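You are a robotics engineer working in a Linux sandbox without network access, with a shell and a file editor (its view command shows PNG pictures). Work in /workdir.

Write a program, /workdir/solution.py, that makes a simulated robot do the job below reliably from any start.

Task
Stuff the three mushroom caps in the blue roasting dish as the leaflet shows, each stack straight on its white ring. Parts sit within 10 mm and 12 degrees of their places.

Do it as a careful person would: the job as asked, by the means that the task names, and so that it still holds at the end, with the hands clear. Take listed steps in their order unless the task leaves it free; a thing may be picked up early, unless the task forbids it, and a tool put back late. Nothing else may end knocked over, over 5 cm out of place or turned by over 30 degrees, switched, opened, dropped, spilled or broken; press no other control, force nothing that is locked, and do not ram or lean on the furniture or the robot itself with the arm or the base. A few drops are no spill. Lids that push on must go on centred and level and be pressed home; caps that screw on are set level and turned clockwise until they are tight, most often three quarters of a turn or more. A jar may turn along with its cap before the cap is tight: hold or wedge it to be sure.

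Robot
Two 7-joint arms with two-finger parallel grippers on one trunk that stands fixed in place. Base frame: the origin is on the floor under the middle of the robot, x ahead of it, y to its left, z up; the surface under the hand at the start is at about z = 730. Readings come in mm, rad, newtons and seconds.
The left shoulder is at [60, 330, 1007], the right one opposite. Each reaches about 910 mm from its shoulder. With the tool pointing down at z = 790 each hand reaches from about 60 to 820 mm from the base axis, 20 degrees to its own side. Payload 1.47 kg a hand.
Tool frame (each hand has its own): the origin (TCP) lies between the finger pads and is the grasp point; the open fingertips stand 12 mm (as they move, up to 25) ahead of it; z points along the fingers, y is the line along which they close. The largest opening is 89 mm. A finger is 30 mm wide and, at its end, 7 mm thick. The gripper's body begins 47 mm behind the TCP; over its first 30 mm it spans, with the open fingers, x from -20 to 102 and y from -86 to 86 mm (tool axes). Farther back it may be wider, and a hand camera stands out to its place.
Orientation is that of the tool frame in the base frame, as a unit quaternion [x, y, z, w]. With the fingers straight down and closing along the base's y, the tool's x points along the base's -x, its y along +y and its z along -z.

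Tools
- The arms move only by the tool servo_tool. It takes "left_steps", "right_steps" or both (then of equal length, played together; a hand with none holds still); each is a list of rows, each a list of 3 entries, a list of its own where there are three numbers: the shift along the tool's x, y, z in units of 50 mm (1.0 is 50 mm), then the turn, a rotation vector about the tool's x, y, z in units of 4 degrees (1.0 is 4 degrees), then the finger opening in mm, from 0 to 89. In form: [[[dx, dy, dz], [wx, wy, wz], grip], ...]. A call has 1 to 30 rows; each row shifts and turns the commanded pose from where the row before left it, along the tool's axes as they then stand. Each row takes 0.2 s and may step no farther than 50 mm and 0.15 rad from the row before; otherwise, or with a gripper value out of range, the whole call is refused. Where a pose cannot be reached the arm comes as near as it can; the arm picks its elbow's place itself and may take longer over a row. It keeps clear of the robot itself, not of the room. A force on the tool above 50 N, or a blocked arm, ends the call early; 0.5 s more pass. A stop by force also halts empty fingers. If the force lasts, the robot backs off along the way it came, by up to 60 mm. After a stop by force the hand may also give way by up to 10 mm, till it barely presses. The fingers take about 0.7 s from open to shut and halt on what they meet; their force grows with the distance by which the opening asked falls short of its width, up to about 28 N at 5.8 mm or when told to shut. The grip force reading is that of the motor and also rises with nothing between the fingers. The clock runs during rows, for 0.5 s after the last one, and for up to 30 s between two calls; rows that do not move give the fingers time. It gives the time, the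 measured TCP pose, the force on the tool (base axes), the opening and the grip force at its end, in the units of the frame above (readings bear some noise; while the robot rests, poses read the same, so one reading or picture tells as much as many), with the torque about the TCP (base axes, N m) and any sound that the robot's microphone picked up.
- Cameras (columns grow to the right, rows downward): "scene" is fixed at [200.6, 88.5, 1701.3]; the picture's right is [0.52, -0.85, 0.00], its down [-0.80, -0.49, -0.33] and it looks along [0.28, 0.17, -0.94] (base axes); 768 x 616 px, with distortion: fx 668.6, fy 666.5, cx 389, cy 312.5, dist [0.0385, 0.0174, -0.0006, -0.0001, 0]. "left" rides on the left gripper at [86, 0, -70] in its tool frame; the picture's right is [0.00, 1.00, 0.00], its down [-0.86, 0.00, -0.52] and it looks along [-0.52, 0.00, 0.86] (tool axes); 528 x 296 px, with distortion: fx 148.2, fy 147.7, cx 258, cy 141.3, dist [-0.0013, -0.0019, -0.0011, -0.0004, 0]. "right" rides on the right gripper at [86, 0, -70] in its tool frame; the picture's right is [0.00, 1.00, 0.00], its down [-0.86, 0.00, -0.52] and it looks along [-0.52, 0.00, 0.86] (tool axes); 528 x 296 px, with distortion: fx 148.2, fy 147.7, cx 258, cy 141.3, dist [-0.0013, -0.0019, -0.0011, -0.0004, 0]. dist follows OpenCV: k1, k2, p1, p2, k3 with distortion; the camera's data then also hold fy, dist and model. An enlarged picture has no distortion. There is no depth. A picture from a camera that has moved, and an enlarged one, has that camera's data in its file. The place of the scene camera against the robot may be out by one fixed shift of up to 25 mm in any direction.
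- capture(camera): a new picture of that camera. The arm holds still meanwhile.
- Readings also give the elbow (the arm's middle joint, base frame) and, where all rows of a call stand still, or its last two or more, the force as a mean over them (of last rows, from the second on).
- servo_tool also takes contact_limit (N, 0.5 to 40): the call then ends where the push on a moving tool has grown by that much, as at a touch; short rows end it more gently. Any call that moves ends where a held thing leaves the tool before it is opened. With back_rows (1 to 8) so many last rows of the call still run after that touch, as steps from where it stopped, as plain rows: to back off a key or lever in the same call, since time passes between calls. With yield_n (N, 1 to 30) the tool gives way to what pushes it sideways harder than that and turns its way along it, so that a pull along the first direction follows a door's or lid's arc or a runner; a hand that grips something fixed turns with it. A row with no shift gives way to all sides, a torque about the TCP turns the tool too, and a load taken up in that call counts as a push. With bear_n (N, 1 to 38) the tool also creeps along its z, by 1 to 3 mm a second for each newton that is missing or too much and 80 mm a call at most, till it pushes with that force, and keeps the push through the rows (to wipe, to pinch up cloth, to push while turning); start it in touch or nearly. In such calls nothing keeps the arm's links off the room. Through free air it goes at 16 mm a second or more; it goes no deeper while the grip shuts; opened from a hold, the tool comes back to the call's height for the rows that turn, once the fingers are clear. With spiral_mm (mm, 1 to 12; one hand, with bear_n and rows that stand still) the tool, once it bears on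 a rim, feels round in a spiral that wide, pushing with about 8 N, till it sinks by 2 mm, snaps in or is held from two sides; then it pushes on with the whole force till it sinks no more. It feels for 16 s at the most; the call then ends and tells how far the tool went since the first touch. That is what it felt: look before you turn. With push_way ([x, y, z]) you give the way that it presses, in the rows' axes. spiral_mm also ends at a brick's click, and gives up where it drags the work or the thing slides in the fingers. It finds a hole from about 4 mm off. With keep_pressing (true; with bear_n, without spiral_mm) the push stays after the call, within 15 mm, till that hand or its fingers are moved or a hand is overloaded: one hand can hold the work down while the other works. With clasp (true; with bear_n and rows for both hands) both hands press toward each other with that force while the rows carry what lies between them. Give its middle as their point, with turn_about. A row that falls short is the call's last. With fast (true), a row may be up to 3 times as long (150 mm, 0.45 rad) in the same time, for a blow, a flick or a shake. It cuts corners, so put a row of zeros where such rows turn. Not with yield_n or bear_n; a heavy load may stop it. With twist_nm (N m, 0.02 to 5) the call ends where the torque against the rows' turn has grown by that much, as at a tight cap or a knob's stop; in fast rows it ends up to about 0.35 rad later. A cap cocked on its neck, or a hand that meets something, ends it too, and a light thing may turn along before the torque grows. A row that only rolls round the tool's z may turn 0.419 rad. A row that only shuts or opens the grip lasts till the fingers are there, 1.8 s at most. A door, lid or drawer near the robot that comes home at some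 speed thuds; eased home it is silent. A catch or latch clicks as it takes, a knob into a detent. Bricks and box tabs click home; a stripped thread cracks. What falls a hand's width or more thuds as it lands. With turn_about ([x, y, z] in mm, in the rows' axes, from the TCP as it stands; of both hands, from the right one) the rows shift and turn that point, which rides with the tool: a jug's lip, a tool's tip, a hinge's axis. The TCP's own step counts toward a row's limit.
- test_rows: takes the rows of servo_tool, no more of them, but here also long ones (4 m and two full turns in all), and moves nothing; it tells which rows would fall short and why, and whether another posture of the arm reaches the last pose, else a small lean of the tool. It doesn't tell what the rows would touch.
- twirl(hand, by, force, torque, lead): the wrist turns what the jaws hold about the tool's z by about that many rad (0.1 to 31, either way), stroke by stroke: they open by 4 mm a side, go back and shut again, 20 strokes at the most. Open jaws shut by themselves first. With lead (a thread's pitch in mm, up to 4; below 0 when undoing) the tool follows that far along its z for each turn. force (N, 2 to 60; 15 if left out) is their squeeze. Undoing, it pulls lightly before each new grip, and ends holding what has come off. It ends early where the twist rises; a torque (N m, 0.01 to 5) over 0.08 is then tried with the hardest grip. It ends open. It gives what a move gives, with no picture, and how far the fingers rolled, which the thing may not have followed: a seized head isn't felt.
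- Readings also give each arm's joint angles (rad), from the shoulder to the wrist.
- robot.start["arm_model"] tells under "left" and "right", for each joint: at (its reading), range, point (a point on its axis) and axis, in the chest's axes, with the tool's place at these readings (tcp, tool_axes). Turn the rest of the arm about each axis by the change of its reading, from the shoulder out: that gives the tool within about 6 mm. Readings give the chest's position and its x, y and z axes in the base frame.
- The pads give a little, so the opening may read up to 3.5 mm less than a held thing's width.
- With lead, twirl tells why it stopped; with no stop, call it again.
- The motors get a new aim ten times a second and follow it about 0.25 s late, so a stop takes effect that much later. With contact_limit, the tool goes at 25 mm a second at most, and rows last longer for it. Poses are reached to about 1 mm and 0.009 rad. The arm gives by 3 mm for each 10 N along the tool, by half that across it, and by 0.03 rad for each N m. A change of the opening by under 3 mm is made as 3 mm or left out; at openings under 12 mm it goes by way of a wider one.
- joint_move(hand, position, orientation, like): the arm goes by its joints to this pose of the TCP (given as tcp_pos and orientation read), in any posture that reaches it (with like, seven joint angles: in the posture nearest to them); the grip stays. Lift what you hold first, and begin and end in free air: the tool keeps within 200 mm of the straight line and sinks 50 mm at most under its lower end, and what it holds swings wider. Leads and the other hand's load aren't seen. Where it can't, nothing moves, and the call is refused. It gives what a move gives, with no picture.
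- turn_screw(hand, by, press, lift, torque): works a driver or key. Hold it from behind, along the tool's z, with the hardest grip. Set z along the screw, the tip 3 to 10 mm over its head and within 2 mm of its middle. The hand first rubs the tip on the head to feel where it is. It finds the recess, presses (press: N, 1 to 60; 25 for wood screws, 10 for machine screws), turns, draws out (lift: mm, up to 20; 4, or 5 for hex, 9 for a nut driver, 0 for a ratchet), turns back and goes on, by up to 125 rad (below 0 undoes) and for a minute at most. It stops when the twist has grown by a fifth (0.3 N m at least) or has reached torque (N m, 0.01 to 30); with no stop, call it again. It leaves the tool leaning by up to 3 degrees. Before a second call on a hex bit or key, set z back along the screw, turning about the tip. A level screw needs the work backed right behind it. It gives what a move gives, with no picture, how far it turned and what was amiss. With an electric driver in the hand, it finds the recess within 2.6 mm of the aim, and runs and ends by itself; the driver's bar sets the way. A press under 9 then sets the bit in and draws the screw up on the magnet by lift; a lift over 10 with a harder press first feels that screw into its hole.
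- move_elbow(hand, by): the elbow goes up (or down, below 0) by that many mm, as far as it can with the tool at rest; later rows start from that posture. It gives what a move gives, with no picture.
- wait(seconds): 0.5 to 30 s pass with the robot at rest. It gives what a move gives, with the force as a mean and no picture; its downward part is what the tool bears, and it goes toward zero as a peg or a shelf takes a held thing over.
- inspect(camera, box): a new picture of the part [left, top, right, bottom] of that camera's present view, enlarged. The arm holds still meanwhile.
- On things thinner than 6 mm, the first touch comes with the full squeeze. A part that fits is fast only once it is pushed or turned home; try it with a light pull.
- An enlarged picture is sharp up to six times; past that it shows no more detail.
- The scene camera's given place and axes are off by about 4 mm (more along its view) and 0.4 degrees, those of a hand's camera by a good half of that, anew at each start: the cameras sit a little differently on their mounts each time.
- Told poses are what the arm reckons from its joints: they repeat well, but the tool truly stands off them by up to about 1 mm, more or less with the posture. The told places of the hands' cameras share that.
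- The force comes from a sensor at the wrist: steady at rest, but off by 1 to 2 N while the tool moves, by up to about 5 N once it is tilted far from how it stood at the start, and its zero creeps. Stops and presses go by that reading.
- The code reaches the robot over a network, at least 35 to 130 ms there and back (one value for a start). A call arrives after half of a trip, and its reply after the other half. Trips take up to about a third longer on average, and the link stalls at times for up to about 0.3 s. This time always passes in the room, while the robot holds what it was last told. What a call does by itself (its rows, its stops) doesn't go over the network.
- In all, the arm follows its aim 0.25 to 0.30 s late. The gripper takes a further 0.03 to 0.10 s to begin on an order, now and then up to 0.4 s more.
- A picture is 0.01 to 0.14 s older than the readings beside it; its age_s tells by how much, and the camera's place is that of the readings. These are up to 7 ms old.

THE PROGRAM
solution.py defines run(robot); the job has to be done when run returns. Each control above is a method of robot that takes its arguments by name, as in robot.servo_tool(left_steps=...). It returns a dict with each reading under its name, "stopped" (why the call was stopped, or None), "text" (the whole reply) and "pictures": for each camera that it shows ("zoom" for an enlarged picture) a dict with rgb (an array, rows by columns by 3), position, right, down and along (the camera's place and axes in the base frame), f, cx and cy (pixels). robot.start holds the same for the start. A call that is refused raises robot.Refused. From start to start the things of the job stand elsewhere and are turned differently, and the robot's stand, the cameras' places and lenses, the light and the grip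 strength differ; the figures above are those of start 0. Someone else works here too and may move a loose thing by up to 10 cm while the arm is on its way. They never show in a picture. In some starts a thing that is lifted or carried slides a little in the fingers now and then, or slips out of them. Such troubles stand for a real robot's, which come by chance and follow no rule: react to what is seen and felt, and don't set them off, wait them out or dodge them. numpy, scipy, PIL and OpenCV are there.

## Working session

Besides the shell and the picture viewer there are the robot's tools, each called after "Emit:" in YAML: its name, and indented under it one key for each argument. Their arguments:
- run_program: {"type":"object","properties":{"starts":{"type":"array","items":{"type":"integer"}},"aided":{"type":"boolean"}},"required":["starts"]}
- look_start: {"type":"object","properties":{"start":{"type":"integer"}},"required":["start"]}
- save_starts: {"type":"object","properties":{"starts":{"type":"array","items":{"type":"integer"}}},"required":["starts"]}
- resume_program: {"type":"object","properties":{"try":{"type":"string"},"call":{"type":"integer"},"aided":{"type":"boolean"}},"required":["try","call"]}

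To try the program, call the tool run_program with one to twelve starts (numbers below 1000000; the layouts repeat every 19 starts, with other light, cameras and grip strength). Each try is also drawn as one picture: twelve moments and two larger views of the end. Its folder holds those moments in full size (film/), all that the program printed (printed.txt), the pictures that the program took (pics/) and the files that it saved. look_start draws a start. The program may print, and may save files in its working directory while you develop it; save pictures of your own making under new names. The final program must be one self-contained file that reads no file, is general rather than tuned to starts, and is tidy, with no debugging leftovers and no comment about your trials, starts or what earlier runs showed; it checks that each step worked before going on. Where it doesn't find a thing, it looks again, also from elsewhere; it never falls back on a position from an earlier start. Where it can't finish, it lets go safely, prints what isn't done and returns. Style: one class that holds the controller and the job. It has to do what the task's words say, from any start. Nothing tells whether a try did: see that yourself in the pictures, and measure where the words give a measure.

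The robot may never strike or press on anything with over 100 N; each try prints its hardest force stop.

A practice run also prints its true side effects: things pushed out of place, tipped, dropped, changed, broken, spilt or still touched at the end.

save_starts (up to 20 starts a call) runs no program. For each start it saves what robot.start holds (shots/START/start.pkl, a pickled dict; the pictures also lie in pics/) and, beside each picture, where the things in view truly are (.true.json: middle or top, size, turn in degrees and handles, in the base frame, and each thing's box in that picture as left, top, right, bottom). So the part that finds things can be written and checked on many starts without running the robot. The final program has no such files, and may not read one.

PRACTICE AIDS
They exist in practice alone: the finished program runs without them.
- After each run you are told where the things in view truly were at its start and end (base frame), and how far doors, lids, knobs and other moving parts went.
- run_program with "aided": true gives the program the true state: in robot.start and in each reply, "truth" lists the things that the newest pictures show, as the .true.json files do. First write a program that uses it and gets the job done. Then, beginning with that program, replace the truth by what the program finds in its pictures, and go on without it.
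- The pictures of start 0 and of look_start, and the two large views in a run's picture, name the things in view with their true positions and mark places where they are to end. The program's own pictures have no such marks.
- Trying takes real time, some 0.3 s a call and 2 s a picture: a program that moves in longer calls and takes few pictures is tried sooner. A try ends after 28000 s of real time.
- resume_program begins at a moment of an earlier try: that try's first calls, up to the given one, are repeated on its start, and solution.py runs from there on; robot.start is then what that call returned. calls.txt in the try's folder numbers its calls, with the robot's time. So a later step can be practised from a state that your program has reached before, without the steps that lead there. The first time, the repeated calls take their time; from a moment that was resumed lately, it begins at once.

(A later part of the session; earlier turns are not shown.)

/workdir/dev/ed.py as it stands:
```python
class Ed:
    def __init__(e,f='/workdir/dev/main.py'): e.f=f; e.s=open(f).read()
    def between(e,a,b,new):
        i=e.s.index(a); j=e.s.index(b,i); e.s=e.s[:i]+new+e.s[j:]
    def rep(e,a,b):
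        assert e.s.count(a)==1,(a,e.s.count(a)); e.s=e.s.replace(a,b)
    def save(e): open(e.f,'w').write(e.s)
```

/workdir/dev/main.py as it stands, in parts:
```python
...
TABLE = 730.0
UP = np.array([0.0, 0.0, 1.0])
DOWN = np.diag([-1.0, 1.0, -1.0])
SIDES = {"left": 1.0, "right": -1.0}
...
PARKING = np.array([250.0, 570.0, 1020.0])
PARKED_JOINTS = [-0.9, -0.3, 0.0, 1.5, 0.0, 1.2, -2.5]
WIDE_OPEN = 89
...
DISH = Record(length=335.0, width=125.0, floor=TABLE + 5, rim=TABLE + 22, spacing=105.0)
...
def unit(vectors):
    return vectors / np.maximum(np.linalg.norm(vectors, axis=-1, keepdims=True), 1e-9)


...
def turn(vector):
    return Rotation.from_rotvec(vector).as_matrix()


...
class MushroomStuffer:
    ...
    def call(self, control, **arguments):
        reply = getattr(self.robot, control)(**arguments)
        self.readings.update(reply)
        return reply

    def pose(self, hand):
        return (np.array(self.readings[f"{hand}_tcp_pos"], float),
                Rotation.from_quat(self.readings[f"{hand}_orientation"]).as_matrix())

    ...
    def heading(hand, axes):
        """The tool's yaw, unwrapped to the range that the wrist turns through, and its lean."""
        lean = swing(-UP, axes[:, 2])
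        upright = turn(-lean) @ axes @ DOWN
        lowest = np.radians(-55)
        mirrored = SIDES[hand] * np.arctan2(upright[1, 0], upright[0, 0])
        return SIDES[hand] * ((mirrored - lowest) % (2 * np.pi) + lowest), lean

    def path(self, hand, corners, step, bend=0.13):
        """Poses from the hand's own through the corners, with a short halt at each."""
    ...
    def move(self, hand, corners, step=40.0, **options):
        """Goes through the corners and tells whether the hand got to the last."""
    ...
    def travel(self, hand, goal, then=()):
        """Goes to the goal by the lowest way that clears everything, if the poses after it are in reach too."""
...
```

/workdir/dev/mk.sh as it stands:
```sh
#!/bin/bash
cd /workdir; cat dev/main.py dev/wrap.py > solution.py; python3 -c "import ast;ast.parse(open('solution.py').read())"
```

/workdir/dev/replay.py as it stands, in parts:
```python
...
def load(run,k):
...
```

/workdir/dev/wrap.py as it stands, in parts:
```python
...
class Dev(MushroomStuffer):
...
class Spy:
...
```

```bash
cd /workdir; sed 's/  */ /g' runs/025_start203/log.txt | awk '($1>=120 && $1<=216) || ($1>=415 && $1<=445) || ($1>=530&&$1<=561)' | grep -v "read_seat\|check_hold\|< deliver T\|stack_one T" | cut -c1-215; echo; sed 's/  */ /g' runs/025_start204/log.txt | awk '($1>=625 && $1<=745)' | grep -v "check_hold\|< deliver T\|stack_one T" | cut -c1-200
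```

```text
 120 135.2 > stack_one cap [466. 30. 741.7] -> [642.8 155.7 737. ]
 129 141.3 fit locate cap 3 q 0.70 [470.6 32.3 745.9] tilt 1 from guess [4.6 2.3 4.2] err [ 0.6 -0.7 0.9] tt 0 
 129 141.3 > pick 
 133 145.4 fit pick cap 1 q 0.70 [470.4 32.1 746. ] tilt 0 from guess [-0.2 -0.3 -0. ] err [ 0.4 -0.9 1. ] tt 0 
 140 155.6 jaws 9 9.2 force 0.03
 146 162.5 jaws 8 8.3 force 0.12
 152 169.3 jaws 7 6.8 force 0.05
 154 172.5 < pick None cpu 0.2 
 154 172.5 > stack_one cap [466. -92. 741.7] -> [624.3 -53.9 736.1]
 167 187.2 fit locate cap 3 q 0.72 [469.3 -88. 745.6] tilt 1 from guess [3.3 4. 3.9] err [-0.7 1. 0.6] tt 0 
 167 187.2 > pick 
 171 192.4 fit pick cap 1 q 0.75 [469.1 -88.1 745.5] tilt 0 from guess [-0.3 -0.1 0. ] err [-0.9 0.9 0.5] tt 0 
 178 202.1 jaws 9 11.6 force 8.95
 184 209.2 jaws 9 11.6 force 9.10
 184 209.2 < pick ('right', 'cost 2.5', array([ 0. , 43.5, 28.6]), array([-0., -0., -1.]), 'yaw -100') cpu 0.3 
 184 209.2 > deliver 
 187 211.4 fit seat_shift ring 1 q 0.65 [623.9 -53. 737. ] tilt 0 from guess [-0.5 0.9 0. ] err [-1. 0.6 0. ] tt 0 
 206 230.9 > stack_one cap [470.6 32.4 746. ] -> [642.8 155.7 737. ]
 215 237.2 fit locate cap 3 q 0.50 [623. -54.6 741.8] tilt 16 from guess [152.5 -87. -4.2] err [-2. -0.6 -8.2] tt 0 
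 215 237.2 fit locate cap 3 q 0.54 [621.3 -58.8 736.9] tilt 29 from guess [-1.7 -4.2 -4.9] err [ -3.7 -4.8 -13.1] tt 0 
 215 237.2 < stack_one False cpu 0.6 
 215 237.2 > survey 
 417 504.4 jaws 55 55.6 force 1.18
 419 506.8 < pick ('right', 'cost 8.2', array([ 8.5, 0. , 18. ]), array([-0.3, 0. , -0.9]), 'yaw -280') cpu 0.4 
 419 506.8 > deliver 
 420 506.8 unreachable right [ 503.6 -196.6 799.8] J [-0. 1.2 0.2 0.8 0.1 1.1 1.7] ow 1, 2 (row 1: the arm is stretched; short by 32.0 mm and 0.0 rad; another posture of the arm reach
 421 506.8 unreachable right [ 503.6 -196.6 799.8] J [-0. 1.2 0.2 0.8 0.1 1.1 1.7] ow 1, 2 (row 1: the arm is stretched; short by 38.0 mm and 0.0 rad; another posture of the arm reach
 423 506.8 unreachable right [ 503.6 -196.6 799.8] J [-0. 1.2 0.2 0.8 0.1 1.1 1.7] ow 1, 2 (row 1: the arm is stretched; short by 32.0 mm and 0.0 rad; another posture of the arm reach
 424 506.8 unreachable right [ 503.6 -196.6 799.8] J [-0. 1.2 0.2 0.8 0.1 1.1 1.7] ow 1, 2 (row 1: the arm is stretched; short by 38.0 mm and 0.0 rad; another posture of the arm reach
 426 506.8 unreachable right [ 503.6 -196.6 799.8] J [-0. 1.2 0.2 0.8 0.1 1.1 1.7] ow 1, 2 (row 1: the arm is stretched; short by 32.0 mm and 0.0 rad; another posture of the arm reach
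 427 506.8 unreachable right [ 503.6 -196.6 799.8] J [-0. 1.2 0.2 0.8 0.1 1.1 1.7] ow 1, 2 (row 1: the arm is stretched; short by 38.0 mm and 0.0 rad; another posture of the arm reach
 429 506.8 unreachable right [ 503.6 -196.6 799.8] J [-0. 1.2 0.2 0.8 0.1 1.1 1.7] ow 1, 2 (row 1: the arm is stretched; short by 32.0 mm and 0.0 rad; another posture of the arm reach
 430 506.8 unreachable right [ 503.6 -196.6 799.8] J [-0. 1.2 0.2 0.8 0.1 1.1 1.7] ow 1, 2 (row 1: the arm is stretched; short by 38.0 mm and 0.0 rad; another posture of the arm reach
 432 506.8 unreachable right [ 503.6 -196.6 799.8] J [-0. 1.2 0.2 0.8 0.1 1.1 1.7] ow 1, 2 (row 1: the arm is stretched; short by 32.0 mm and 0.0 rad; another posture of the arm reach
 433 506.8 unreachable right [ 503.6 -196.6 799.8] J [-0. 1.2 0.2 0.8 0.1 1.1 1.7] ow 1, 2 (row 1: the arm is stretched; short by 38.0 mm and 0.0 rad; another posture of the arm reach
 435 506.8 unreachable right [ 503.6 -196.6 799.8] J [-0. 1.2 0.2 0.8 0.1 1.1 1.7] ow 1, 2 (row 1: the arm is stretched; short by 32.0 mm and 0.0 rad; another posture of the arm reach
 436 506.8 unreachable right [ 503.6 -196.6 799.8] J [-0. 1.2 0.2 0.8 0.1 1.1 1.7] ow 1, 2 (row 1: the arm is stretched; short by 38.0 mm and 0.0 rad; another posture of the arm reach
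 438 506.8 > put_back 
 445 520.4 < put_back None cpu 0.0 
 445 520.4 < deliver False cpu 1.2 
 445 520.4 < stack_one False cpu 3.7 
 445 520.4 > survey 
 533 647.7 jaws 55 55.6 force 1.30
 535 650.0 < pick ('right', 'cost 28.3', array([ 8.5, 0. , 18. ]), array([-0.3, 0. , -0.9]), 'yaw -280') cpu 0.6 
 535 650.0 > deliver 
 536 650.0 unreachable right [ 504. -196. 801.1] J [-0.1 1.2 0.4 0.8 0. 1.1 1.8] ow 1, 2 (row 1: the arm is stretched; short by 19.0 mm and 0.0 rad; another posture of the arm reach
 537 650.0 unreachable right [ 504. -196. 801.1] J [-0.1 1.2 0.4 0.8 0. 1.1 1.8] ow 1, 2 (row 1: the arm is stretched; short by 24.0 mm and 0.0 rad; another posture of the arm reach
 539 650.0 unreachable right [ 504. -196. 801.1] J [-0.1 1.2 0.4 0.8 0. 1.1 1.8] ow 1, 2 (row 1: the arm is stretched; short by 19.0 mm and 0.0 rad; another posture of the arm reach
 540 650.0 unreachable right [ 504. -196. 801.1] J [-0.1 1.2 0.4 0.8 0. 1.1 1.8] ow 1, 2 (row 1: the arm is stretched; short by 24.0 mm and 0.0 rad; another posture of the arm reach
 542 650.0 unreachable right [ 504. -196. 801.1] J [-0.1 1.2 0.4 0.8 0. 1.1 1.8] ow 1, 2 (row 1: the arm is stretched; short by 19.0 mm and 0.0 rad; another posture of the arm reach
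 543 650.0 unreachable right [ 504. -196. 801.1] J [-0.1 1.2 0.4 0.8 0. 1.1 1.8] ow 1, 2 (row 1: the arm is stretched; short by 24.0 mm and 0.0 rad; another posture of the arm reach
 545 650.0 unreachable right [ 504. -196. 801.1] J [-0.1 1.2 0.4 0.8 0. 1.1 1.8] ow 1, 2 (row 1: the arm is stretched; short by 19.0 mm and 0.0 rad; another posture of the arm reach
 546 650.0 unreachable right [ 504. -196. 801.1] J [-0.1 1.2 0.4 0.8 0. 1.1 1.8] ow 1, 2 (row 1: the arm is stretched; short by 24.0 mm and 0.0 rad; another posture of the arm reach
 548 650.0 unreachable right [ 504. -196. 801.1] J [-0.1 1.2 0.4 0.8 0. 1.1 1.8] ow 1, 2 (row 1: the arm is stretched; short by 19.0 mm and 0.0 rad; another posture of the arm reach
 549 650.0 unreachable right [ 504. -196. 801.1] J [-0.1 1.2 0.4 0.8 0. 1.1 1.8] ow 1, 2 (row 1: the arm is stretched; short by 24.0 mm and 0.0 rad; another posture of the arm reach
 551 650.0 unreachable right [ 504. -196. 801.1] J [-0.1 1.2 0.4 0.8 0. 1.1 1.8] ow 1, 2 (row 1: the arm is stretched; short by 19.0 mm and 0.0 rad; another posture of the arm reach
 552 650.0 unreachable right [ 504. -196. 801.1] J [-0.1 1.2 0.4 0.8 0. 1.1 1.8] ow 1, 2 (row 1: the arm is stretched; short by 24.0 mm and 0.0 rad; another posture of the arm reach
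 554 650.0 > put_back 
 561 663.5 < put_back None cpu 0.0 
 561 663.5 < deliver False cpu 1.2 
 561 663.5 < stack_one False cpu 4.0 
 561 663.5 > survey 

 628 661.0 jaws 48 49.0 force 1.65
 630 663.0 < pick ('right', 'cost 2.4', array([-0. , 0. , 19.2]), array([ 0., 0., -1.]), 'yaw -90') cpu 0.6 
 630 663.0 > deliver 
 633 666.6 fit seat_shift patty 1 q 0.65 [693.8 -42.5 758.5] tilt 0 from guess [ 1.4 -1.6 0. ] err [-0.2 0.5 -0.5] tt 0 
 636 668.3 STOP right stopped in row 4 (right hand): the held thing left the tool; the commanded pose is now the measured one [628.7 -39.8 814.9]
 643 676.8 > read_seat (array([691.1, -41.5, 736.7]), ['cap', 'patty'], True)
 653 682.9 fit read_seat tomato 3 q 0.56 [695.6 -41. 763.2] tilt 14 from guess [ 3.9 0.2 -10.8] err [92.6 1. 27.2] tt 0 
 653 682.9 fit read_seat tomato 3 q 0.57 [695.6 -41. 763.1] tilt 14 from guess [-0. -0. -0.1] err [92.6 1. 27.1] tt 0 
 653 682.9 fit read_seat patty 3 q 0.63 [693.3 -41.9 758.2] tilt 5 from guess [-0.1 -2. -0.3] err [-0.7 1.1 -0.8] tt 0 
 653 682.9 < read_seat True cpu 1.0 
 653 682.9 < stack_one False cpu 3.9 
 653 682.9 > survey 
 682 716.4 < survey True cpu 6.0 [('cheese', [417.0, -223.0, 747.0], 0.79), ('tomato', [597.0, -43.0, 748.0], 0.74), ('cheese', [417.0, -157.0, 747.0], 0.7), ('cheese', [417.0, -91.0, 747.0], 0.51)]
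 682 716.4 > stack_one tomato [597. -43. 747.6] -> [691.1 -41.5 736.7]
 695 736.9 fit locate tomato 3 q 1.00 [602.2 -41.4 736.8] tilt 2 from guess [ 5.2 1.6 -10.8] err [-0.8 0.6 0.8] tt 0 
 695 736.9 > pick 
 699 741.8 fit pick tomato 1 q 0.97 [602.6 -40.9 736.6] tilt 0 from guess [0.2 0.4 0. ] err [-0.4 1.1 0.6] tt 0 
 701 744.1 STOP right stopped in row 3 (right hand): the force on the tool changed by as much as was asked; the commanded pose now l [602.6 -41.2 771.9]
 703 746.3 < pick None cpu 0.4 
 703 746.3 > stack_one tomato [602.4 -41.3 736.6] -> [691.1 -41.5 736.7]
 713 751.8 fit locate tomato 3 q 0.95 [602.2 -41.1 736.2] tilt 2 from guess [-0.1 0.3 -0.4] err [-0.8 0.9 0.2] tt 0 
 713 751.8 > pick 
 717 757.9 fit pick tomato 1 q 0.90 [602.6 -40.9 736.2] tilt 0 from guess [ 0.4 0.1 -0. ] err [-0.4 1.1 0.2] tt 0 
 719 760.3 STOP right stopped in row 3 (right hand): the force on the tool changed by as much as was asked; the commanded pose now l [602.5 -40.8 772.2]
 721 762.5 < pick None cpu 0.4 
 721 762.5 > stack_one tomato [602.3 -41. 736.2] -> [691.1 -41.5 736.7]
 731 769.2 fit locate tomato 3 q 0.97 [602. -40.6 736.1] tilt 2 from guess [-0.2 0.4 -0.1] err [-1. 1.4 0.1] tt 0 
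 731 769.2 > pick 
 735 775.1 fit pick tomato 1 q 0.94 [602.3 -41.4 736.1] tilt 0 from guess [ 0.2 -0.8 0. ] err [-0.7 0.6 0.1] tt 0 
 742 784.0 jaws 47 47.9 force 1.87
 744 786.2 < pick ('right', 'cost 15.1', array([-4.4, 0. , 21. ]), array([ 0.2, 0. , -1. ]), 'yaw -170') cpu 0.5 
 744 786.2 > deliver 
```

```bash
cd /workdir; cat > /tmp/e.py <<'E'
import sys; sys.path.insert(0,'/workdir/dev')
from ed import Ed
e=Ed()
e.rep("PARKED_JOINTS = [-0.9, -0.3, 0.0, 1.5, 0.0, 1.2, -2.5]","PARKED_JOINTS = np.array([0.0, -0.8, -0.6, 2.4, -0.4, 1.4, -2.0])")
e.rep('''        for _, _, corners in sorted(ways)[:2]:
''','''        for _, _, corners in sorted(ways)[:2] + ways[:1]:
''')
e.between('''    def park(self''','''    # ---------------------------------------------------------------- pictures''','''    def upright(self, hand, axes):
        return turn(UP * self.heading(hand, axes)[0]) @ DOWN

    def wrist_flipped(self, hand):
        return self.readings[f"{hand}_joint angles"][5] < 0

    def turn_joints(self, hand, share):
        """Turns all joints this share of the way to the parked posture, if the hand is high enough for it."""
        joints = np.array(self.readings[f"{hand}_joint angles"])
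        joints += share * (PARKED_JOINTS - joints)
        model = self.robot.start["arm_model"][hand]
        position, axes = np.array(model["tcp"]), np.array(model["tool_axes"]).T
        for point, axis, change in zip(model["point"][::-1], model["axis"][::-1], (joints - model["at"])[::-1]):
            rotation = turn(change * np.array(axis))
            position, axes = point + rotation @ (position - point), rotation @ axes
        position = position + self.readings["chest position"]
        if min(position[2], self.pose(hand)[0][2]) > TABLE + 230:
            with suppress(self.robot.Refused):
                self.call("joint_move", hand=hand, position=position.tolist(), like=joints.tolist(),
                          orientation=Rotation.from_matrix(axes).as_quat().tolist())

    def park(self, hand):
        """Draws the hand in and to its side, and brings the arm to its usual posture there."""
        position, axes = self.pose(hand)
        goal = PARKING * [1, SIDES[hand], 1]
        if np.linalg.norm(position - goal) < 25:
            return
        height = max(position[2], TABLE + 240)
        drawn_in = np.r_[np.clip(position[0], 330.0, 400.0), SIDES[hand] * max(SIDES[hand] * position[1], 0.0), height]
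        if not self.travel(hand, (drawn_in, self.upright(hand, axes))):
            self.move(hand, [(np.r_[position[:2], height], axes)], step=20.0)
            self.move(hand, [(drawn_in, self.upright(hand, axes))], step=20.0, contact_limit=10.0)
        if self.wrist_flipped(hand):
            self.turn_joints(hand, 0.6)
        self.opening[hand] = WIDE_OPEN
        self.move(hand, [(goal, turn(UP * SIDES[hand] * np.pi / 2) @ DOWN)], step=48.0)
        self.turn_joints(hand, 1.0)

    def use(self, hand):
        """One hand works at a time; the other waits at the side. Parking also rights a flipped wrist."""
        if self.hand and (self.hand != hand or self.wrist_flipped(hand)):
            self.park(self.hand)
        self.hand = hand

''')
e.rep("np.array([0.0, -0.8, -0.6, 2.4, -0.4, 1.4, -2.0])","np.array([PJ])")
e.rep('''normal=np.array([np.sin(pitch), 0, -np.cos(pitch)]), cost=8 * abs(pitch)))''','''normal=np.array([np.sin(pitch), 0, -np.cos(pitch)]),
                                cost=8 * abs(pitch) + 12 * pitch ** 4))''')
e.rep('''            corners = [self.dish.centre + (a * DISH.length * self.dish.along + b * DISH.width * self.dish.front) / 2
                       for a, b in product((-1, 1), repeat=2)]
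''','''            first, middle, last = (np.r_[seat.centre[:2], DISH.rim] for seat in self.seats)
            along = unit(last - first)
            corners = [middle + (a * DISH.length * along + b * DISH.width * np.cross(UP, along)) / 2
                       for a, b in product((-1, 1), repeat=2)]
''')
e.rep('''        corners = [(position + behind * self.dish.front, axes)] if behind > 40 and part.kind != "cap" else []
''','''        # A leaning tool that is drawn in and swept sideways flips the wrist, so it goes round the corner upright.
        corner = position + behind * self.dish.front + 20 * UP, self.upright(hand, axes)
        corners = [corner] if behind > 40 and part.kind != "cap" else []
''')
# the parked posture that gives the parking pose
import numpy as np,pickle
from scipy.spatial.transform import Rotation as Ro
from scipy.optimize import least_squares
st=pickle.load(open('/workdir/shots/0/start.pkl','rb')); M=st['arm_model']
def fk(h,q):
    m=M[h]; p=np.array(m['tcp']); A=np.array(m['tool_axes']).T
    for pt,a,d in list(zip(np.array(m['point']),np.array(m['axis']),q-np.array(m['at'])))[::-1]:
        r=Ro.from_rotvec(a*d).as_matrix(); p=pt+r@(p-pt); A=r@A
    return p+st['chest position'],A
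P=np.array([0,-.8,-.6,2.4,-.4,1.4,-2.]); G=Ro.from_rotvec([0,0,np.pi/2]).as_matrix()@np.diag([-1,1,-1.])
r=least_squares(lambda q:np.r_[fk('left',q)[0]-[250,570,1020],300*(fk('left',q)[1]-G).ravel(),q-P],P).x.round(2)
print(r,fk('left',r),fk('right',r))
e.rep('[PJ]',str([float(x) for x in r]))
e.save()
E
python3 /tmp/e.py; grep -n PARKED_JOINTS dev/main.py; python3 - <<'E'
import pickle,glob,numpy as np
from scipy.spatial.transform import Rotation as Ro
P=None
import sys; sys.path.insert(0,'/workdir/dev'); import main as m
for f in sorted(glob.glob('/workdir/shots/*/start.pkl'))[:12]:
    st=pickle.load(open(f,'rb')); out=[]
    for h in ('left','right'):
        M=st['arm_model'][h]; p=np.array(M['tcp'])
        for pt,a,d in list(zip(np.array(M['point']),np.array(M['axis']),m.PARKED_JOINTS-np.array(M['at'])))[::-1]:
            p=pt+Ro.from_rotvec(a*d).as_matrix()@(p-pt)
        out.append((p+st['chest position']).round())
    print(f.split('/')[-2],out,st['chest position'],np.round(st['chest axes'],2).ravel()[[0,4,8]])
E
```

```text
[-0.03 -0.78 -0.64  2.4  -0.44  1.43 -2.02] (array([ 250.57662511,  570.77944075, 1018.20957151]), array([[ 3.64703070e-04, -9.99994618e-01, -3.30452662e-03],
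       [-1.00000020e+00, -3.66365408e-04,  3.81309641e-04],
       [-3.82616835e-04,  3.30454595e-03, -9.99994912e-01]])) (array([ 250.57445125, -570.1560862 , 1018.15850549]), array([[ 3.85722800e-04,  9.99994410e-01, -3.37515138e-03],
       [ 1.00000007e+00, -3.86942272e-04, -2.53998507e-04],
       [-2.55301769e-04, -3.37505235e-03, -9.99994632e-01]]))
20:PARKED_JOINTS = np.array([-0.03, -0.78, -0.64, 2.4, -0.44, 1.43, -2.02])
201:        joints += share * (PARKED_JOINTS - joints)
0 [array([ 251.,  571., 1018.]), array([ 251., -570., 1018.])] [-0.1, 0.3, 1006.9] [1. 1. 1.]
1 [array([ 251.,  571., 1018.]), array([ 251., -570., 1018.])] [-0.0, 0.1, 1006.9] [1. 1. 1.]
10 [array([ 251.,  571., 1018.]), array([ 251., -570., 1018.])] [0.1, 0.0, 1007.0] [1. 1. 1.]
11 [array([ 251.,  570., 1018.]), array([ 251., -571., 1018.])] [0.0, -0.1, 1006.9] [1. 1. 1.]
12 [array([ 251.,  570., 1018.]), array([ 251., -571., 1018.])] [-0.0, -0.1, 1007.1] [1. 1. 1.]
13 [array([ 251.,  571., 1018.]), array([ 251., -571., 1018.])] [-0.0, -0.0, 1007.0] [1. 1. 1.]
14 [array([ 251.,  570., 1018.]), array([ 250., -571., 1018.])] [-0.1, -0.1, 1007.0] [1. 1. 1.]
15 [array([ 250.,  570., 1018.]), array([ 251., -571., 1018.])] [-0.1, -0.1, 1007.0] [1. 1. 1.]
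16 [array([ 251.,  570., 1018.]), array([ 251., -571., 1018.])] [0.2, -0.2, 1007.0] [1. 1. 1.]
17 [array([ 251.,  570., 1018.]), array([ 251., -571., 1018.])] [0.1, -0.1, 1007.0] [1. 1. 1.]
18 [array([ 251.,  571., 1018.]), array([ 251., -570., 1018.])] [-0.0, 0.1, 1007.1] [1. 1. 1.]
2 [array([ 251.,  570., 1018.]), array([ 251., -571., 1018.])] [0.1, -0.0, 1007.1] [1. 1. 1.]
```

```bash
cd /workdir; sed -n '356,362p' runs/025_start146/calls.txt | cut -c1-160; python3 - <<'E'
import pickle
st=pickle.load(open('/workdir/shots/0/start.pkl','rb'))
open('/workdir/dev/exp_flip.py','w').write(f'''

def run(robot):
    spy = Spy(robot); spy.start = dict(robot.start); P = {{}}
    for h in SIDES: r = robot.capture(camera=h); P[h] = r['pictures'][h]; spy.start.update(r)
    spy.start['pictures'] = P; spy.start['arm_model'] = {st['arm_model']!r}
    s = Dev(spy); spy.job = s; s.hand = 'right'; s.opening['right'] = 61
    s.use('right')
    s.g.flush(); print(open('moves.txt').read())
''')
E
cat dev/main.py dev/wrap.py dev/exp_flip.py > solution.py
```

```text
356 381.3 s wait
357 382.8 s servo_tool
358 383.8 s servo_tool
359 384.0 s test_rows
360 385.9 s servo_tool
361 388.1 s servo_tool
362 388.3 s capture
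```

Emit:
resume_program:
  try: "025_start146"
  call: 358

```text
start 146: the program ran to its end; ended at 394 s after 7 calls; force stops 0; side effects: none; picture: runs/026_start146/film.png
truly, at the start (base frame, mm): roasting dish middle [634.0, 51.0, 741.0], turned -95.0 degrees; mushroom cap middle [477.0, 194.0, 745.0], turned 83.0 degrees; lamb patty middle [467.0, -193.0, 747.0], turned 90.0 degrees; tomato slice middle [361.0, 195.0, 745.0], turned 58.0 degrees; goat cheese round middle [318.0, -104.0, 744.0], turned 74.0 degrees; mushroom cap middle [470.0, 33.0, 745.0], turned 140.0 degrees; lamb patty middle [607.0, -186.0, 747.0], turned 63.0 degrees; tomato slice middle [344.0, 108.0, 746.0], turned -166.0 degrees; goat cheese round middle [391.0, -214.0, 748.0], turned 20.0 degrees; mushroom cap middle [470.0, -89.0, 745.0], turned -170.0 degrees; lamb patty middle [786.0, -218.0, 739.0], turned -76.0 degrees; tomato slice middle [341.0, 19.0, 746.0], turned 103.0 degrees; goat cheese round middle [319.0, -240.0, 744.0], turned -148.0 degrees; lamb skewer middle [594.0, 337.0, 829.0], turned 90.0 degrees; lamb skewer middle [658.0, 338.0, 829.0], turned 137.0 degrees; lamb skewer middle [589.0, 401.0, 829.0], turned -176.0 degrees
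truly, at the end (base frame, mm): roasting dish middle [634.0, 51.0, 741.0], turned -95.0 degrees; mushroom cap middle [635.0, 50.0, 750.0], turned 33.0 degrees; lamb patty middle [626.0, -55.0, 758.0], turned 29.0 degrees; tomato slice middle [361.0, 195.0, 745.0], turned 58.0 degrees; goat cheese round middle [318.0, -104.0, 744.0], turned 74.0 degrees; mushroom cap middle [644.0, 155.0, 750.0], turned 127.0 degrees; lamb patty middle [634.0, 49.0, 758.0], turned 63.0 degrees; tomato slice middle [344.0, 108.0, 746.0], turned -166.0 degrees; goat cheese round middle [391.0, -214.0, 748.0], turned 20.0 degrees; mushroom cap middle [627.0, -55.0, 750.0], turned 152.0 degrees; lamb patty middle [536.0, 162.0, 739.0], turned -86.0 degrees; tomato slice middle [341.0, 19.0, 746.0], turned 103.0 degrees; goat cheese round middle [319.0, -240.0, 744.0], turned -148.0 degrees; mixing wheel middle [392.0, -525.0, 754.0], turned 90.0 degrees; spout cap middle [392.0, -440.0, 748.0], turned 90.0 degrees; drying board middle [437.0, -480.0, 739.0], turned -90.0 degrees
test every row is in reach
2 386.1 servo_tool right 6 [399.6   2.  971.1] yaw -140 lean 0 F [0.2, 0.2, -0.3] w 61 60.5 0.1 elb [248.0, -229.0, 1214.9] J [ 0.3  0.7  0.8  1.3  2.6 -1.4 -2.7]  []
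3 389.0 joint_move right 0 [ 656.7 -297.2 1267.7] yaw -81 lean 68 F [0.7, 0.1, 0.0] w 61 60.5 0.1 elb [53.0, -332.1, 1304.9] J [ 0.1 -0.2 -0.   2.   0.8  0.3 -2.3]  []
4 392.2 servo_tool right 12 [ 249.1 -568.9 1020.1] yaw -90 lean 0 F [0.0, -0.2, 0.3] w 89 88.3 0.1 elb [-66.0, -283.0, 1271.7] J [-0.5 -0.6 -0.3  2.4 -0.2  1.3 -2.3]  []
5 393.6 joint_move right 0 [ 250.9 -570.7 1018.9] yaw -90 lean 0 F [0.2, 0.8, -0.3] w 89 88.3 0.0 elb [-117.0, -356.0, 1245.1] J [-0.  -0.8 -0.6  2.4 -0.4  1.4 -2. ]  []
```

```bash
cd /workdir; bash dev/mk.sh
```

```text
(no output)
```

Emit:
run_program:
  starts: [203,146,222,204,223,143,144,220]
  aided: true

```text
start 203: the program ran to its end; ended at 815 s after 679 calls; force stops 0; side effects: none; picture: runs/027_start203/film.png
truly, at the start (base frame, mm): roasting dish middle [634.0, 51.0, 741.0], turned -95.0 degrees; mushroom cap middle [477.0, 194.0, 745.0], turned 83.0 degrees; lamb patty middle [467.0, -193.0, 747.0], turned 90.0 degrees; tomato slice middle [361.0, 195.0, 745.0], turned 58.0 degrees; goat cheese round middle [318.0, -104.0, 744.0], turned 74.0 degrees; mushroom cap middle [470.0, 33.0, 745.0], turned 140.0 degrees; lamb patty middle [607.0, -186.0, 747.0], turned 63.0 degrees; tomato slice middle [344.0, 108.0, 746.0], turned -166.0 degrees; goat cheese round middle [391.0, -214.0, 748.0], turned 20.0 degrees; mushroom cap middle [470.0, -89.0, 745.0], turned -170.0 degrees; lamb patty middle [786.0, -218.0, 739.0], turned -76.0 degrees; tomato slice middle [341.0, 19.0, 746.0], turned 103.0 degrees; goat cheese round middle [319.0, -240.0, 744.0], turned -148.0 degrees; lamb skewer middle [594.0, 337.0, 829.0], turned 90.0 degrees; patty board middle [550.0, -193.0, 734.0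], turned -90.0 degrees; lamb skewer middle [658.0, 338.0, 829.0], turned 137.0 degrees
truly, at the end (base frame, mm): roasting dish middle [634.0, 51.0, 741.0], turned -95.0 degrees; mushroom cap middle [635.0, 52.0, 750.0], turned 20.0 degrees; lamb patty middle [642.0, 154.0, 758.0], turned 170.0 degrees; tomato slice middle [642.0, 156.0, 774.0], turned 151.0 degrees; goat cheese round middle [641.0, 157.0, 788.0], turned -108.0 degrees; mushroom cap middle [643.0, 155.0, 750.0], turned -158.0 degrees; lamb patty middle [635.0, 51.0, 758.0], turned 44.0 degrees; tomato slice middle [634.0, 52.0, 774.0], turned -156.0 degrees; goat cheese round middle [623.0, -54.0, 788.0], turned 0.0 degrees; mushroom cap middle [624.0, -52.0, 750.0], turned 130.0 degrees; lamb patty middle [624.0, -53.0, 758.0], turned -16.0 degrees; tomato slice middle [624.0, -54.0, 774.0], turned 23.0 degrees; goat cheese round middle [634.0, 51.0, 788.0], turned 69.0 degrees; mixing wheel middle [392.0, -525.0, 754.0], turned 90.0 degrees; spout cap middle [392.0, -440.0, 748.0], turned 90.0 degrees; drying board middle [437.0, -480.0, 739.0], turned -90.0 degrees

start 146: the program ran to its end; ended at 1133 s after 966 calls; force stops 0; side effects: none; picture: runs/027_start146/film.png
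truly, at the start (base frame, mm): roasting dish middle [634.0, 51.0, 741.0], turned -95.0 degrees; mushroom cap middle [477.0, 194.0, 745.0], turned 83.0 degrees; lamb patty middle [467.0, -193.0, 747.0], turned 90.0 degrees; tomato slice middle [361.0, 195.0, 745.0], turned 58.0 degrees; goat cheese round middle [318.0, -104.0, 744.0], turned 74.0 degrees; mushroom cap middle [470.0, 33.0, 745.0], turned 140.0 degrees; lamb patty middle [607.0, -186.0, 747.0], turned 63.0 degrees; tomato slice middle [344.0, 108.0, 746.0], turned -166.0 degrees; goat cheese round middle [391.0, -214.0, 748.0], turned 20.0 degrees; mushroom cap middle [470.0, -89.0, 745.0], turned -170.0 degrees; lamb patty middle [786.0, -218.0, 739.0], turned -76.0 degrees; tomato slice middle [341.0, 19.0, 746.0], turned 103.0 degrees; goat cheese round middle [319.0, -240.0, 744.0], turned -148.0 degrees; lamb skewer middle [594.0, 337.0, 829.0], turned 90.0 degrees; lamb skewer middle [658.0, 338.0, 829.0], turned 137.0 degrees; lamb skewer middle [589.0, 401.0, 829.0], turned -176.0 degrees
truly, at the end (base frame, mm): roasting dish middle [634.0, 51.0, 741.0], turned -95.0 degrees; mushroom cap middle [637.0, 52.0, 751.0], turned 11.0 degrees; lamb patty middle [645.0, 155.0, 758.0], turned 148.0 degrees; tomato slice middle [642.0, 156.0, 774.0], turned 132.0 degrees; goat cheese round middle [641.0, 154.0, 788.0], turned 73.0 degrees; mushroom cap middle [644.0, 156.0, 750.0], turned -159.0 degrees; lamb patty middle [637.0, 51.0, 759.0], turned -7.0 degrees; tomato slice middle [637.0, 51.0, 774.0], turned -136.0 degrees; goat cheese round middle [625.0, -55.0, 788.0], turned -1.0 degrees; mushroom cap middle [625.0, -52.0, 750.0], turned 129.0 degrees; lamb patty middle [628.0, -53.0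, 758.0], turned -16.0 degrees; tomato slice middle [626.0, -54.0, 774.0], turned 25.0 degrees; goat cheese round middle [636.0, 51.0, 788.0], turned -1.0 degrees; mixing wheel middle [392.0, -525.0, 754.0], turned 90.0 degrees; spout cap middle [392.0, -440.0, 748.0], turned 90.0 degrees; drying board middle [437.0, -480.0, 739.0], turned -90.0 degrees

start 222: the program ran to its end; ended at 771 s after 690 calls; force stops 0; side effects: none; picture: runs/027_start222/film.png
truly, at the start (base frame, mm): roasting dish middle [634.0, 51.0, 741.0], turned -95.0 degrees; mushroom cap middle [477.0, 194.0, 745.0], turned 83.0 degrees; lamb patty middle [467.0, -193.0, 747.0], turned 90.0 degrees; tomato slice middle [361.0, 195.0, 745.0], turned 58.0 degrees; goat cheese round middle [318.0, -104.0, 744.0], turned 74.0 degrees; mushroom cap middle [470.0, 33.0, 745.0], turned 140.0 degrees; lamb patty middle [607.0, -186.0, 747.0], turned 63.0 degrees; tomato slice middle [344.0, 108.0, 746.0], turned -166.0 degrees; goat cheese round middle [391.0, -214.0, 748.0], turned 20.0 degrees; mushroom cap middle [470.0, -89.0, 745.0], turned -170.0 degrees; lamb patty middle [786.0, -218.0, 739.0], turned -76.0 degrees; tomato slice middle [341.0, 19.0, 746.0], turned 103.0 degrees; goat cheese round middle [319.0, -240.0, 744.0], turned -148.0 degrees; lamb skewer middle [594.0, 337.0, 829.0], turned 90.0 degrees; lamb skewer middle [589.0, 401.0, 829.0], turned -176.0 degrees; lamb skewer middle [658.0, 338.0, 829.0], turned 137.0 degrees
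truly, at the end (base frame, mm): roasting dish middle [634.0, 51.0, 741.0], turned -95.0 degrees; mushroom cap middle [636.0, 52.0, 750.0], turned 3.0 degrees; lamb patty middle [644.0, 157.0, 759.0], turned -130.0 degrees; tomato slice middle [644.0, 157.0, 774.0], turned 140.0 degrees; goat cheese round middle [644.0, 157.0, 788.0], turned -147.0 degrees; mushroom cap middle [628.0, -56.0, 751.0], turned -141.0 degrees; lamb patty middle [635.0, 51.0, 758.0], turned 4.0 degrees; tomato slice middle [635.0, 50.0, 774.0], turned -66.0 degrees; goat cheese round middle [624.0, -55.0, 788.0], turned 0.0 degrees; mushroom cap middle [645.0, 156.0, 751.0], turned -111.0 degrees; lamb patty middle [627.0, -57.0, 759.0], turned 34.0 degrees; tomato slice middle [626.0, -54.0, 774.0], turned -6.0 degrees; goat cheese round middle [635.0, 49.0, 788.0], turned -1.0 degrees; mixing wheel middle [392.0, -525.0, 754.0], turned 90.0 degrees; spout cap middle [392.0, -440.0, 748.0], turned 90.0 degrees; drying board middle [437.0, -480.0, 739.0], turned -90.0 degrees

start 204: the program ran to its end; ended at 1180 s after 1024 calls; force stops 0; side effects: none; picture: runs/027_start204/film.png
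truly, at the start (base frame, mm): roasting dish middle [694.0, 62.0, 741.0], turned -91.0 degrees; mushroom cap middle [507.0, 271.0, 745.0], turned 76.0 degrees; lamb patty middle [503.0, -253.0, 747.0], turned 93.0 degrees; tomato slice middle [386.0, 257.0, 736.0], turned -65.0 degrees; goat cheese round middle [417.0, -95.0, 748.0], turned 90.0 degrees; mushroom cap middle [543.0, 51.0, 745.0], turned 146.0 degrees; lamb patty middle [609.0, -207.0, 747.0], turned 160.0 degrees; tomato slice middle [417.0, 67.0, 746.0], turned 115.0 degrees; goat cheese round middle [417.0, -161.0, 748.0], turned 90.0 degrees; mushroom cap middle [519.0, -97.0, 745.0], turned -176.0 degrees; lamb patty middle [790.0, -184.0, 739.0], turned 126.0 degrees; tomato slice middle [417.0, -16.0, 746.0], turned 140.0 degrees; goat cheese round middle [417.0, -227.0, 748.0], turned 90.0 degrees; lamb skewer middle [644.0, 337.0, 829.0], turned 90.0 degrees; shaker lid middle [527.0, -432.0, 766.0], turned 90.0 degrees; patty board middle [609.0, -207.0, 734.0], turned -90.0 degrees
truly, at the end (base frame, mm): roasting dish middle [694.0, 62.0, 741.0], turned -91.0 degrees; mushroom cap middle [698.0, 170.0, 750.0], turned 45.0 degrees; lamb patty middle [699.0, 169.0, 758.0], turned 35.0 degrees; tomato slice middle [698.0, 168.0, 774.0], turned -45.0 degrees; goat cheese round middle [697.0, 167.0, 788.0], turned -130.0 degrees; mushroom cap middle [693.0, -45.0, 750.0], turned -34.0 degrees; lamb patty middle [692.0, -44.0, 758.0], turned 119.0 degrees; tomato slice middle [692.0, -43.0, 774.0], turned 55.0 degrees; goat cheese round middle [697.0, 61.0, 788.0], turned 20.0 degrees; mushroom cap middle [697.0, 61.0, 751.0], turned -126.0 degrees; lamb patty middle [698.0, 61.0,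 759.0], turned 127.0 degrees; tomato slice middle [696.0, 62.0, 774.0], turned -139.0 degrees; goat cheese round middle [690.0, -44.0, 788.0], turned 50.0 degrees; mixing wheel middle [442.0, -525.0, 754.0], turned 90.0 degrees; spout cap middle [442.0, -440.0, 748.0], turned 90.0 degrees; drying board middle [487.0, -480.0, 739.0], turned -90.0 degrees

start 223: the program ran to its end; ended at 785 s after 679 calls; force stops 0; side effects: none; picture: runs/027_start223/film.png
truly, at the start (base frame, mm): roasting dish middle [694.0, 62.0, 741.0], turned -91.0 degrees; mushroom cap middle [507.0, 271.0, 745.0], turned 76.0 degrees; lamb patty middle [503.0, -253.0, 747.0], turned 93.0 degrees; tomato slice middle [386.0, 257.0, 736.0], turned -65.0 degrees; goat cheese round middle [417.0, -95.0, 748.0], turned 90.0 degrees; mushroom cap middle [543.0, 51.0, 745.0], turned 146.0 degrees; lamb patty middle [609.0, -207.0, 747.0], turned 160.0 degrees; tomato slice middle [417.0, 67.0, 746.0], turned 115.0 degrees; goat cheese round middle [417.0, -161.0, 748.0], turned 90.0 degrees; mushroom cap middle [519.0, -97.0, 745.0], turned -176.0 degrees; lamb patty middle [790.0, -184.0, 739.0], turned 126.0 degrees; tomato slice middle [417.0, -16.0, 746.0], turned 140.0 degrees; goat cheese round middle [417.0, -227.0, 748.0], turned 90.0 degrees; lamb skewer middle [644.0, 337.0, 829.0], turned 90.0 degrees; lamb skewer middle [639.0, 401.0, 829.0], turned -176.0 degrees; lamb skewer middle [708.0, 338.0, 829.0], turned 137.0 degrees
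truly, at the end (base frame, mm): roasting dish middle [694.0, 62.0, 741.0], turned -91.0 degrees; mushroom cap middle [697.0, 168.0, 750.0], turned 35.0 degrees; lamb patty middle [691.0, -41.0, 758.0], turned -7.0 degrees; tomato slice middle [697.0, 170.0, 774.0], turned -65.0 degrees; goat cheese round middle [697.0, 168.0, 788.0], turned 180.0 degrees; mushroom cap middle [696.0, 62.0, 750.0], turned -143.0 degrees; lamb patty middle [698.0, 168.0, 758.0], turned -150.0 degrees; tomato slice middle [696.0, 61.0, 774.0], turned 175.0 degrees; goat cheese round middle [697.0, 63.0, 788.0], turned 40.0 degrees; mushroom cap middle [691.0, -41.0, 750.0], turned 116.0 degrees; lamb patty middle [696.0, 62.0, 758.0], turned 117.0 degrees; tomato slice middle [691.0, -42.0, 774.0], turned 50.0 degrees; goat cheese round middle [689.0, -42.0, 788.0], turned 41.0 degrees; mixing wheel middle [442.0, -525.0, 754.0], turned 90.0 degrees; spout cap middle [442.0, -440.0, 748.0], turned 90.0 degrees; drying board middle [487.0, -480.0, 739.0], turned -90.0 degrees

start 143: the program ran to its end; ended at 842 s after 775 calls; force stops 0; side effects: none; picture: runs/027_start143/film.png
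truly, at the start (base frame, mm): roasting dish middle [664.0, 72.0, 741.0], turned -91.0 degrees; mushroom cap middle [533.0, 185.0, 745.0], turned 91.0 degrees; lamb patty middle [530.0, -242.0, 746.0], turned -152.0 degrees; tomato slice middle [415.0, 132.0, 746.0], turned 158.0 degrees; goat cheese round middle [407.0, -98.0, 748.0], turned 88.0 degrees; mushroom cap middle [527.0, 40.0, 745.0], turned 178.0 degrees; lamb patty middle [634.0, -231.0, 747.0], turned -131.0 degrees; tomato slice middle [389.0, 236.0, 736.0], turned -32.0 degrees; goat cheese round middle [405.0, -164.0, 748.0], turned 88.0 degrees; mushroom cap middle [520.0, -89.0, 745.0], turned -170.0 degrees; lamb patty middle [832.0, -154.0, 739.0], turned 33.0 degrees; tomato slice middle [379.0, 8.0, 746.0], turned 3.0 degrees; goat cheese round middle [403.0, -230.0, 748.0], turned 88.0 degrees; shaker lid middle [527.0, -432.0, 766.0], turned 90.0 degrees; spout cap middle [442.0, -440.0, 748.0], turned 90.0 degrees; lamb skewer middle [644.0, 337.0, 829.0], turned 90.0 degrees
truly, at the end (base frame, mm): roasting dish middle [664.0, 72.0, 741.0], turned -91.0 degrees; mushroom cap middle [665.0, 180.0, 750.0], turned -111.0 degrees; lamb patty middle [666.0, 72.0, 758.0], turned 138.0 degrees; tomato slice middle [664.0, 72.0, 774.0], turned -141.0 degrees; goat cheese round middle [665.0, 177.0, 788.0], turned 178.0 degrees; mushroom cap middle [666.0, 74.0, 750.0], turned -134.0 degrees; lamb patty middle [666.0, -33.0, 758.0], turned -152.0 degrees; tomato slice middle [664.0, 179.0, 774.0], turned -11.0 degrees; goat cheese round middle [664.0, 71.0, 788.0], turned 47.0 degrees; mushroom cap middle [666.0, -34.0, 751.0], turned 131.0 degrees; lamb patty middle [665.0, 181.0,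 758.0], turned 73.0 degrees; tomato slice middle [664.0, -33.0, 774.0], turned -87.0 degrees; goat cheese round middle [662.0, -33.0, 788.0], turned 38.0 degrees; mixing wheel middle [442.0, -525.0, 754.0], turned 90.0 degrees; spout cap middle [442.0, -440.0, 748.0], turned 90.0 degrees; drying board middle [487.0, -480.0, 739.0], turned -90.0 degrees

start 144: the program ran to its end; ended at 1065 s after 939 calls; force stops 0; side effects: none; picture: runs/027_start144/film.png
truly, at the start (base frame, mm): roasting dish middle [686.0, 57.0, 741.0], turned -87.0 degrees; mushroom cap middle [541.0, 177.0, 745.0], turned 84.0 degrees; lamb patty middle [687.0, -217.0, 747.0], turned -180.0 degrees; tomato slice middle [477.0, 297.0, 736.0], turned 105.0 degrees; goat cheese round middle [381.0, -94.0, 748.0], turned 30.0 degrees; mushroom cap middle [524.0, 35.0, 745.0], turned 136.0 degrees; lamb patty middle [600.0, -193.0, 747.0], turned 160.0 degrees; tomato slice middle [388.0, 80.0, 746.0], turned 14.0 degrees; goat cheese round middle [495.0, -215.0, 746.0], turned 129.0 degrees; mushroom cap middle [520.0, -89.0, 745.0], turned -170.0 degrees; lamb patty middle [826.0, -171.0, 739.0], turned -49.0 degrees; tomato slice middle [417.0, -16.0, 746.0], turned 140.0 degrees; goat cheese round middle [433.0, -266.0, 746.0], turned -7.0 degrees; topping board middle [417.0, -35.0, 735.0], turned -90.0 degrees; lamb skewer middle [644.0, 337.0, 829.0], turned 90.0 degrees; lamb skewer middle [639.0, 401.0, 829.0], turned -176.0 degrees
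truly, at the end (base frame, mm): roasting dish middle [686.0, 57.0, 741.0], turned -87.0 degrees; mushroom cap middle [680.0, 165.0, 750.0], turned 93.0 degrees; lamb patty middle [679.0, 164.0, 758.0], turned -84.0 degrees; tomato slice middle [680.0, 163.0, 774.0], turned 104.0 degrees; goat cheese round middle [680.0, 162.0, 788.0], turned 118.0 degrees; mushroom cap middle [686.0, 57.0, 750.0], turned 67.0 degrees; lamb patty middle [693.0, -49.0, 758.0], turned 140.0 degrees; tomato slice middle [685.0, 56.0, 774.0], turned 58.0 degrees; goat cheese round middle [691.0, -49.0, 788.0], turned 109.0 degrees; mushroom cap middle [694.0, -50.0, 750.0], turned 141.0 degrees; lamb patty middle [685.0, 56.0, 758.0], turned -81.0 degrees; tomato slice middle [692.0, -49.0, 774.0], turned 50.0 degrees; goat cheese round middle [685.0, 54.0, 788.0], turned -78.0 degrees; mixing wheel middle [442.0, -525.0, 754.0], turned 90.0 degrees; spout cap middle [442.0, -440.0, 748.0], turned 90.0 degrees; drying board middle [487.0, -480.0, 739.0], turned -90.0 degrees

start 220: the program ran to its end; ended at 1077 s after 794 calls; force stops 0; side effects: none; picture: runs/027_start220/film.png
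truly, at the start (base frame, mm): roasting dish middle [686.0, 57.0, 741.0], turned -87.0 degrees; mushroom cap middle [541.0, 177.0, 745.0], turned 84.0 degrees; lamb patty middle [687.0, -217.0, 747.0], turned -180.0 degrees; tomato slice middle [477.0, 297.0, 736.0], turned 105.0 degrees; goat cheese round middle [381.0, -94.0, 748.0], turned 30.0 degrees; mushroom cap middle [524.0, 35.0, 745.0], turned 136.0 degrees; lamb patty middle [600.0, -193.0, 747.0], turned 160.0 degrees; tomato slice middle [388.0, 80.0, 746.0], turned 14.0 degrees; goat cheese round middle [495.0, -215.0, 746.0], turned 129.0 degrees; mushroom cap middle [520.0, -89.0, 745.0], turned -170.0 degrees; lamb patty middle [826.0, -171.0, 739.0], turned -49.0 degrees; tomato slice middle [417.0, -16.0, 746.0], turned 140.0 degrees; goat cheese round middle [433.0, -266.0, 746.0], turned -7.0 degrees; shaker lid middle [527.0, -432.0, 766.0], turned 90.0 degrees; patty board middle [600.0, -193.0, 734.0], turned -90.0 degrees; spout cap middle [442.0, -440.0, 748.0], turned 90.0 degrees
truly, at the end (base frame, mm): roasting dish middle [686.0, 57.0, 741.0], turned -87.0 degrees; mushroom cap middle [689.0, 58.0, 751.0], turned 32.0 degrees; lamb patty middle [693.0, -50.0, 758.0], turned 160.0 degrees; tomato slice middle [477.0, 297.0, 736.0], turned 105.0 degrees; goat cheese round middle [381.0, -94.0, 748.0], turned 30.0 degrees; mushroom cap middle [681.0, 165.0, 750.0], turned -156.0 degrees; lamb patty middle [689.0, 57.0, 759.0], turned 160.0 degrees; tomato slice middle [388.0, 80.0, 746.0], turned 14.0 degrees; goat cheese round middle [495.0, -215.0, 746.0], turned 129.0 degrees; mushroom cap middle [693.0, -49.0, 750.0], turned 141.0 degrees; lamb patty middle [918.0, -185.0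, 739.0], turned -44.0 degrees; tomato slice middle [417.0, -16.0, 746.0], turned 140.0 degrees; goat cheese round middle [433.0, -266.0, 746.0], turned -7.0 degrees; mixing wheel middle [442.0, -525.0, 754.0], turned 90.0 degrees; spout cap middle [442.0, -440.0, 748.0], turned 90.0 degrees; drying board middle [487.0, -480.0, 739.0], turned -90.0 degrees
Not done: stack 1 lacks its tomato, cheese.
Not done: stack 2 lacks its tomato, cheese.
Not done: stack 3 lacks its patty, tomato, cheese.
```

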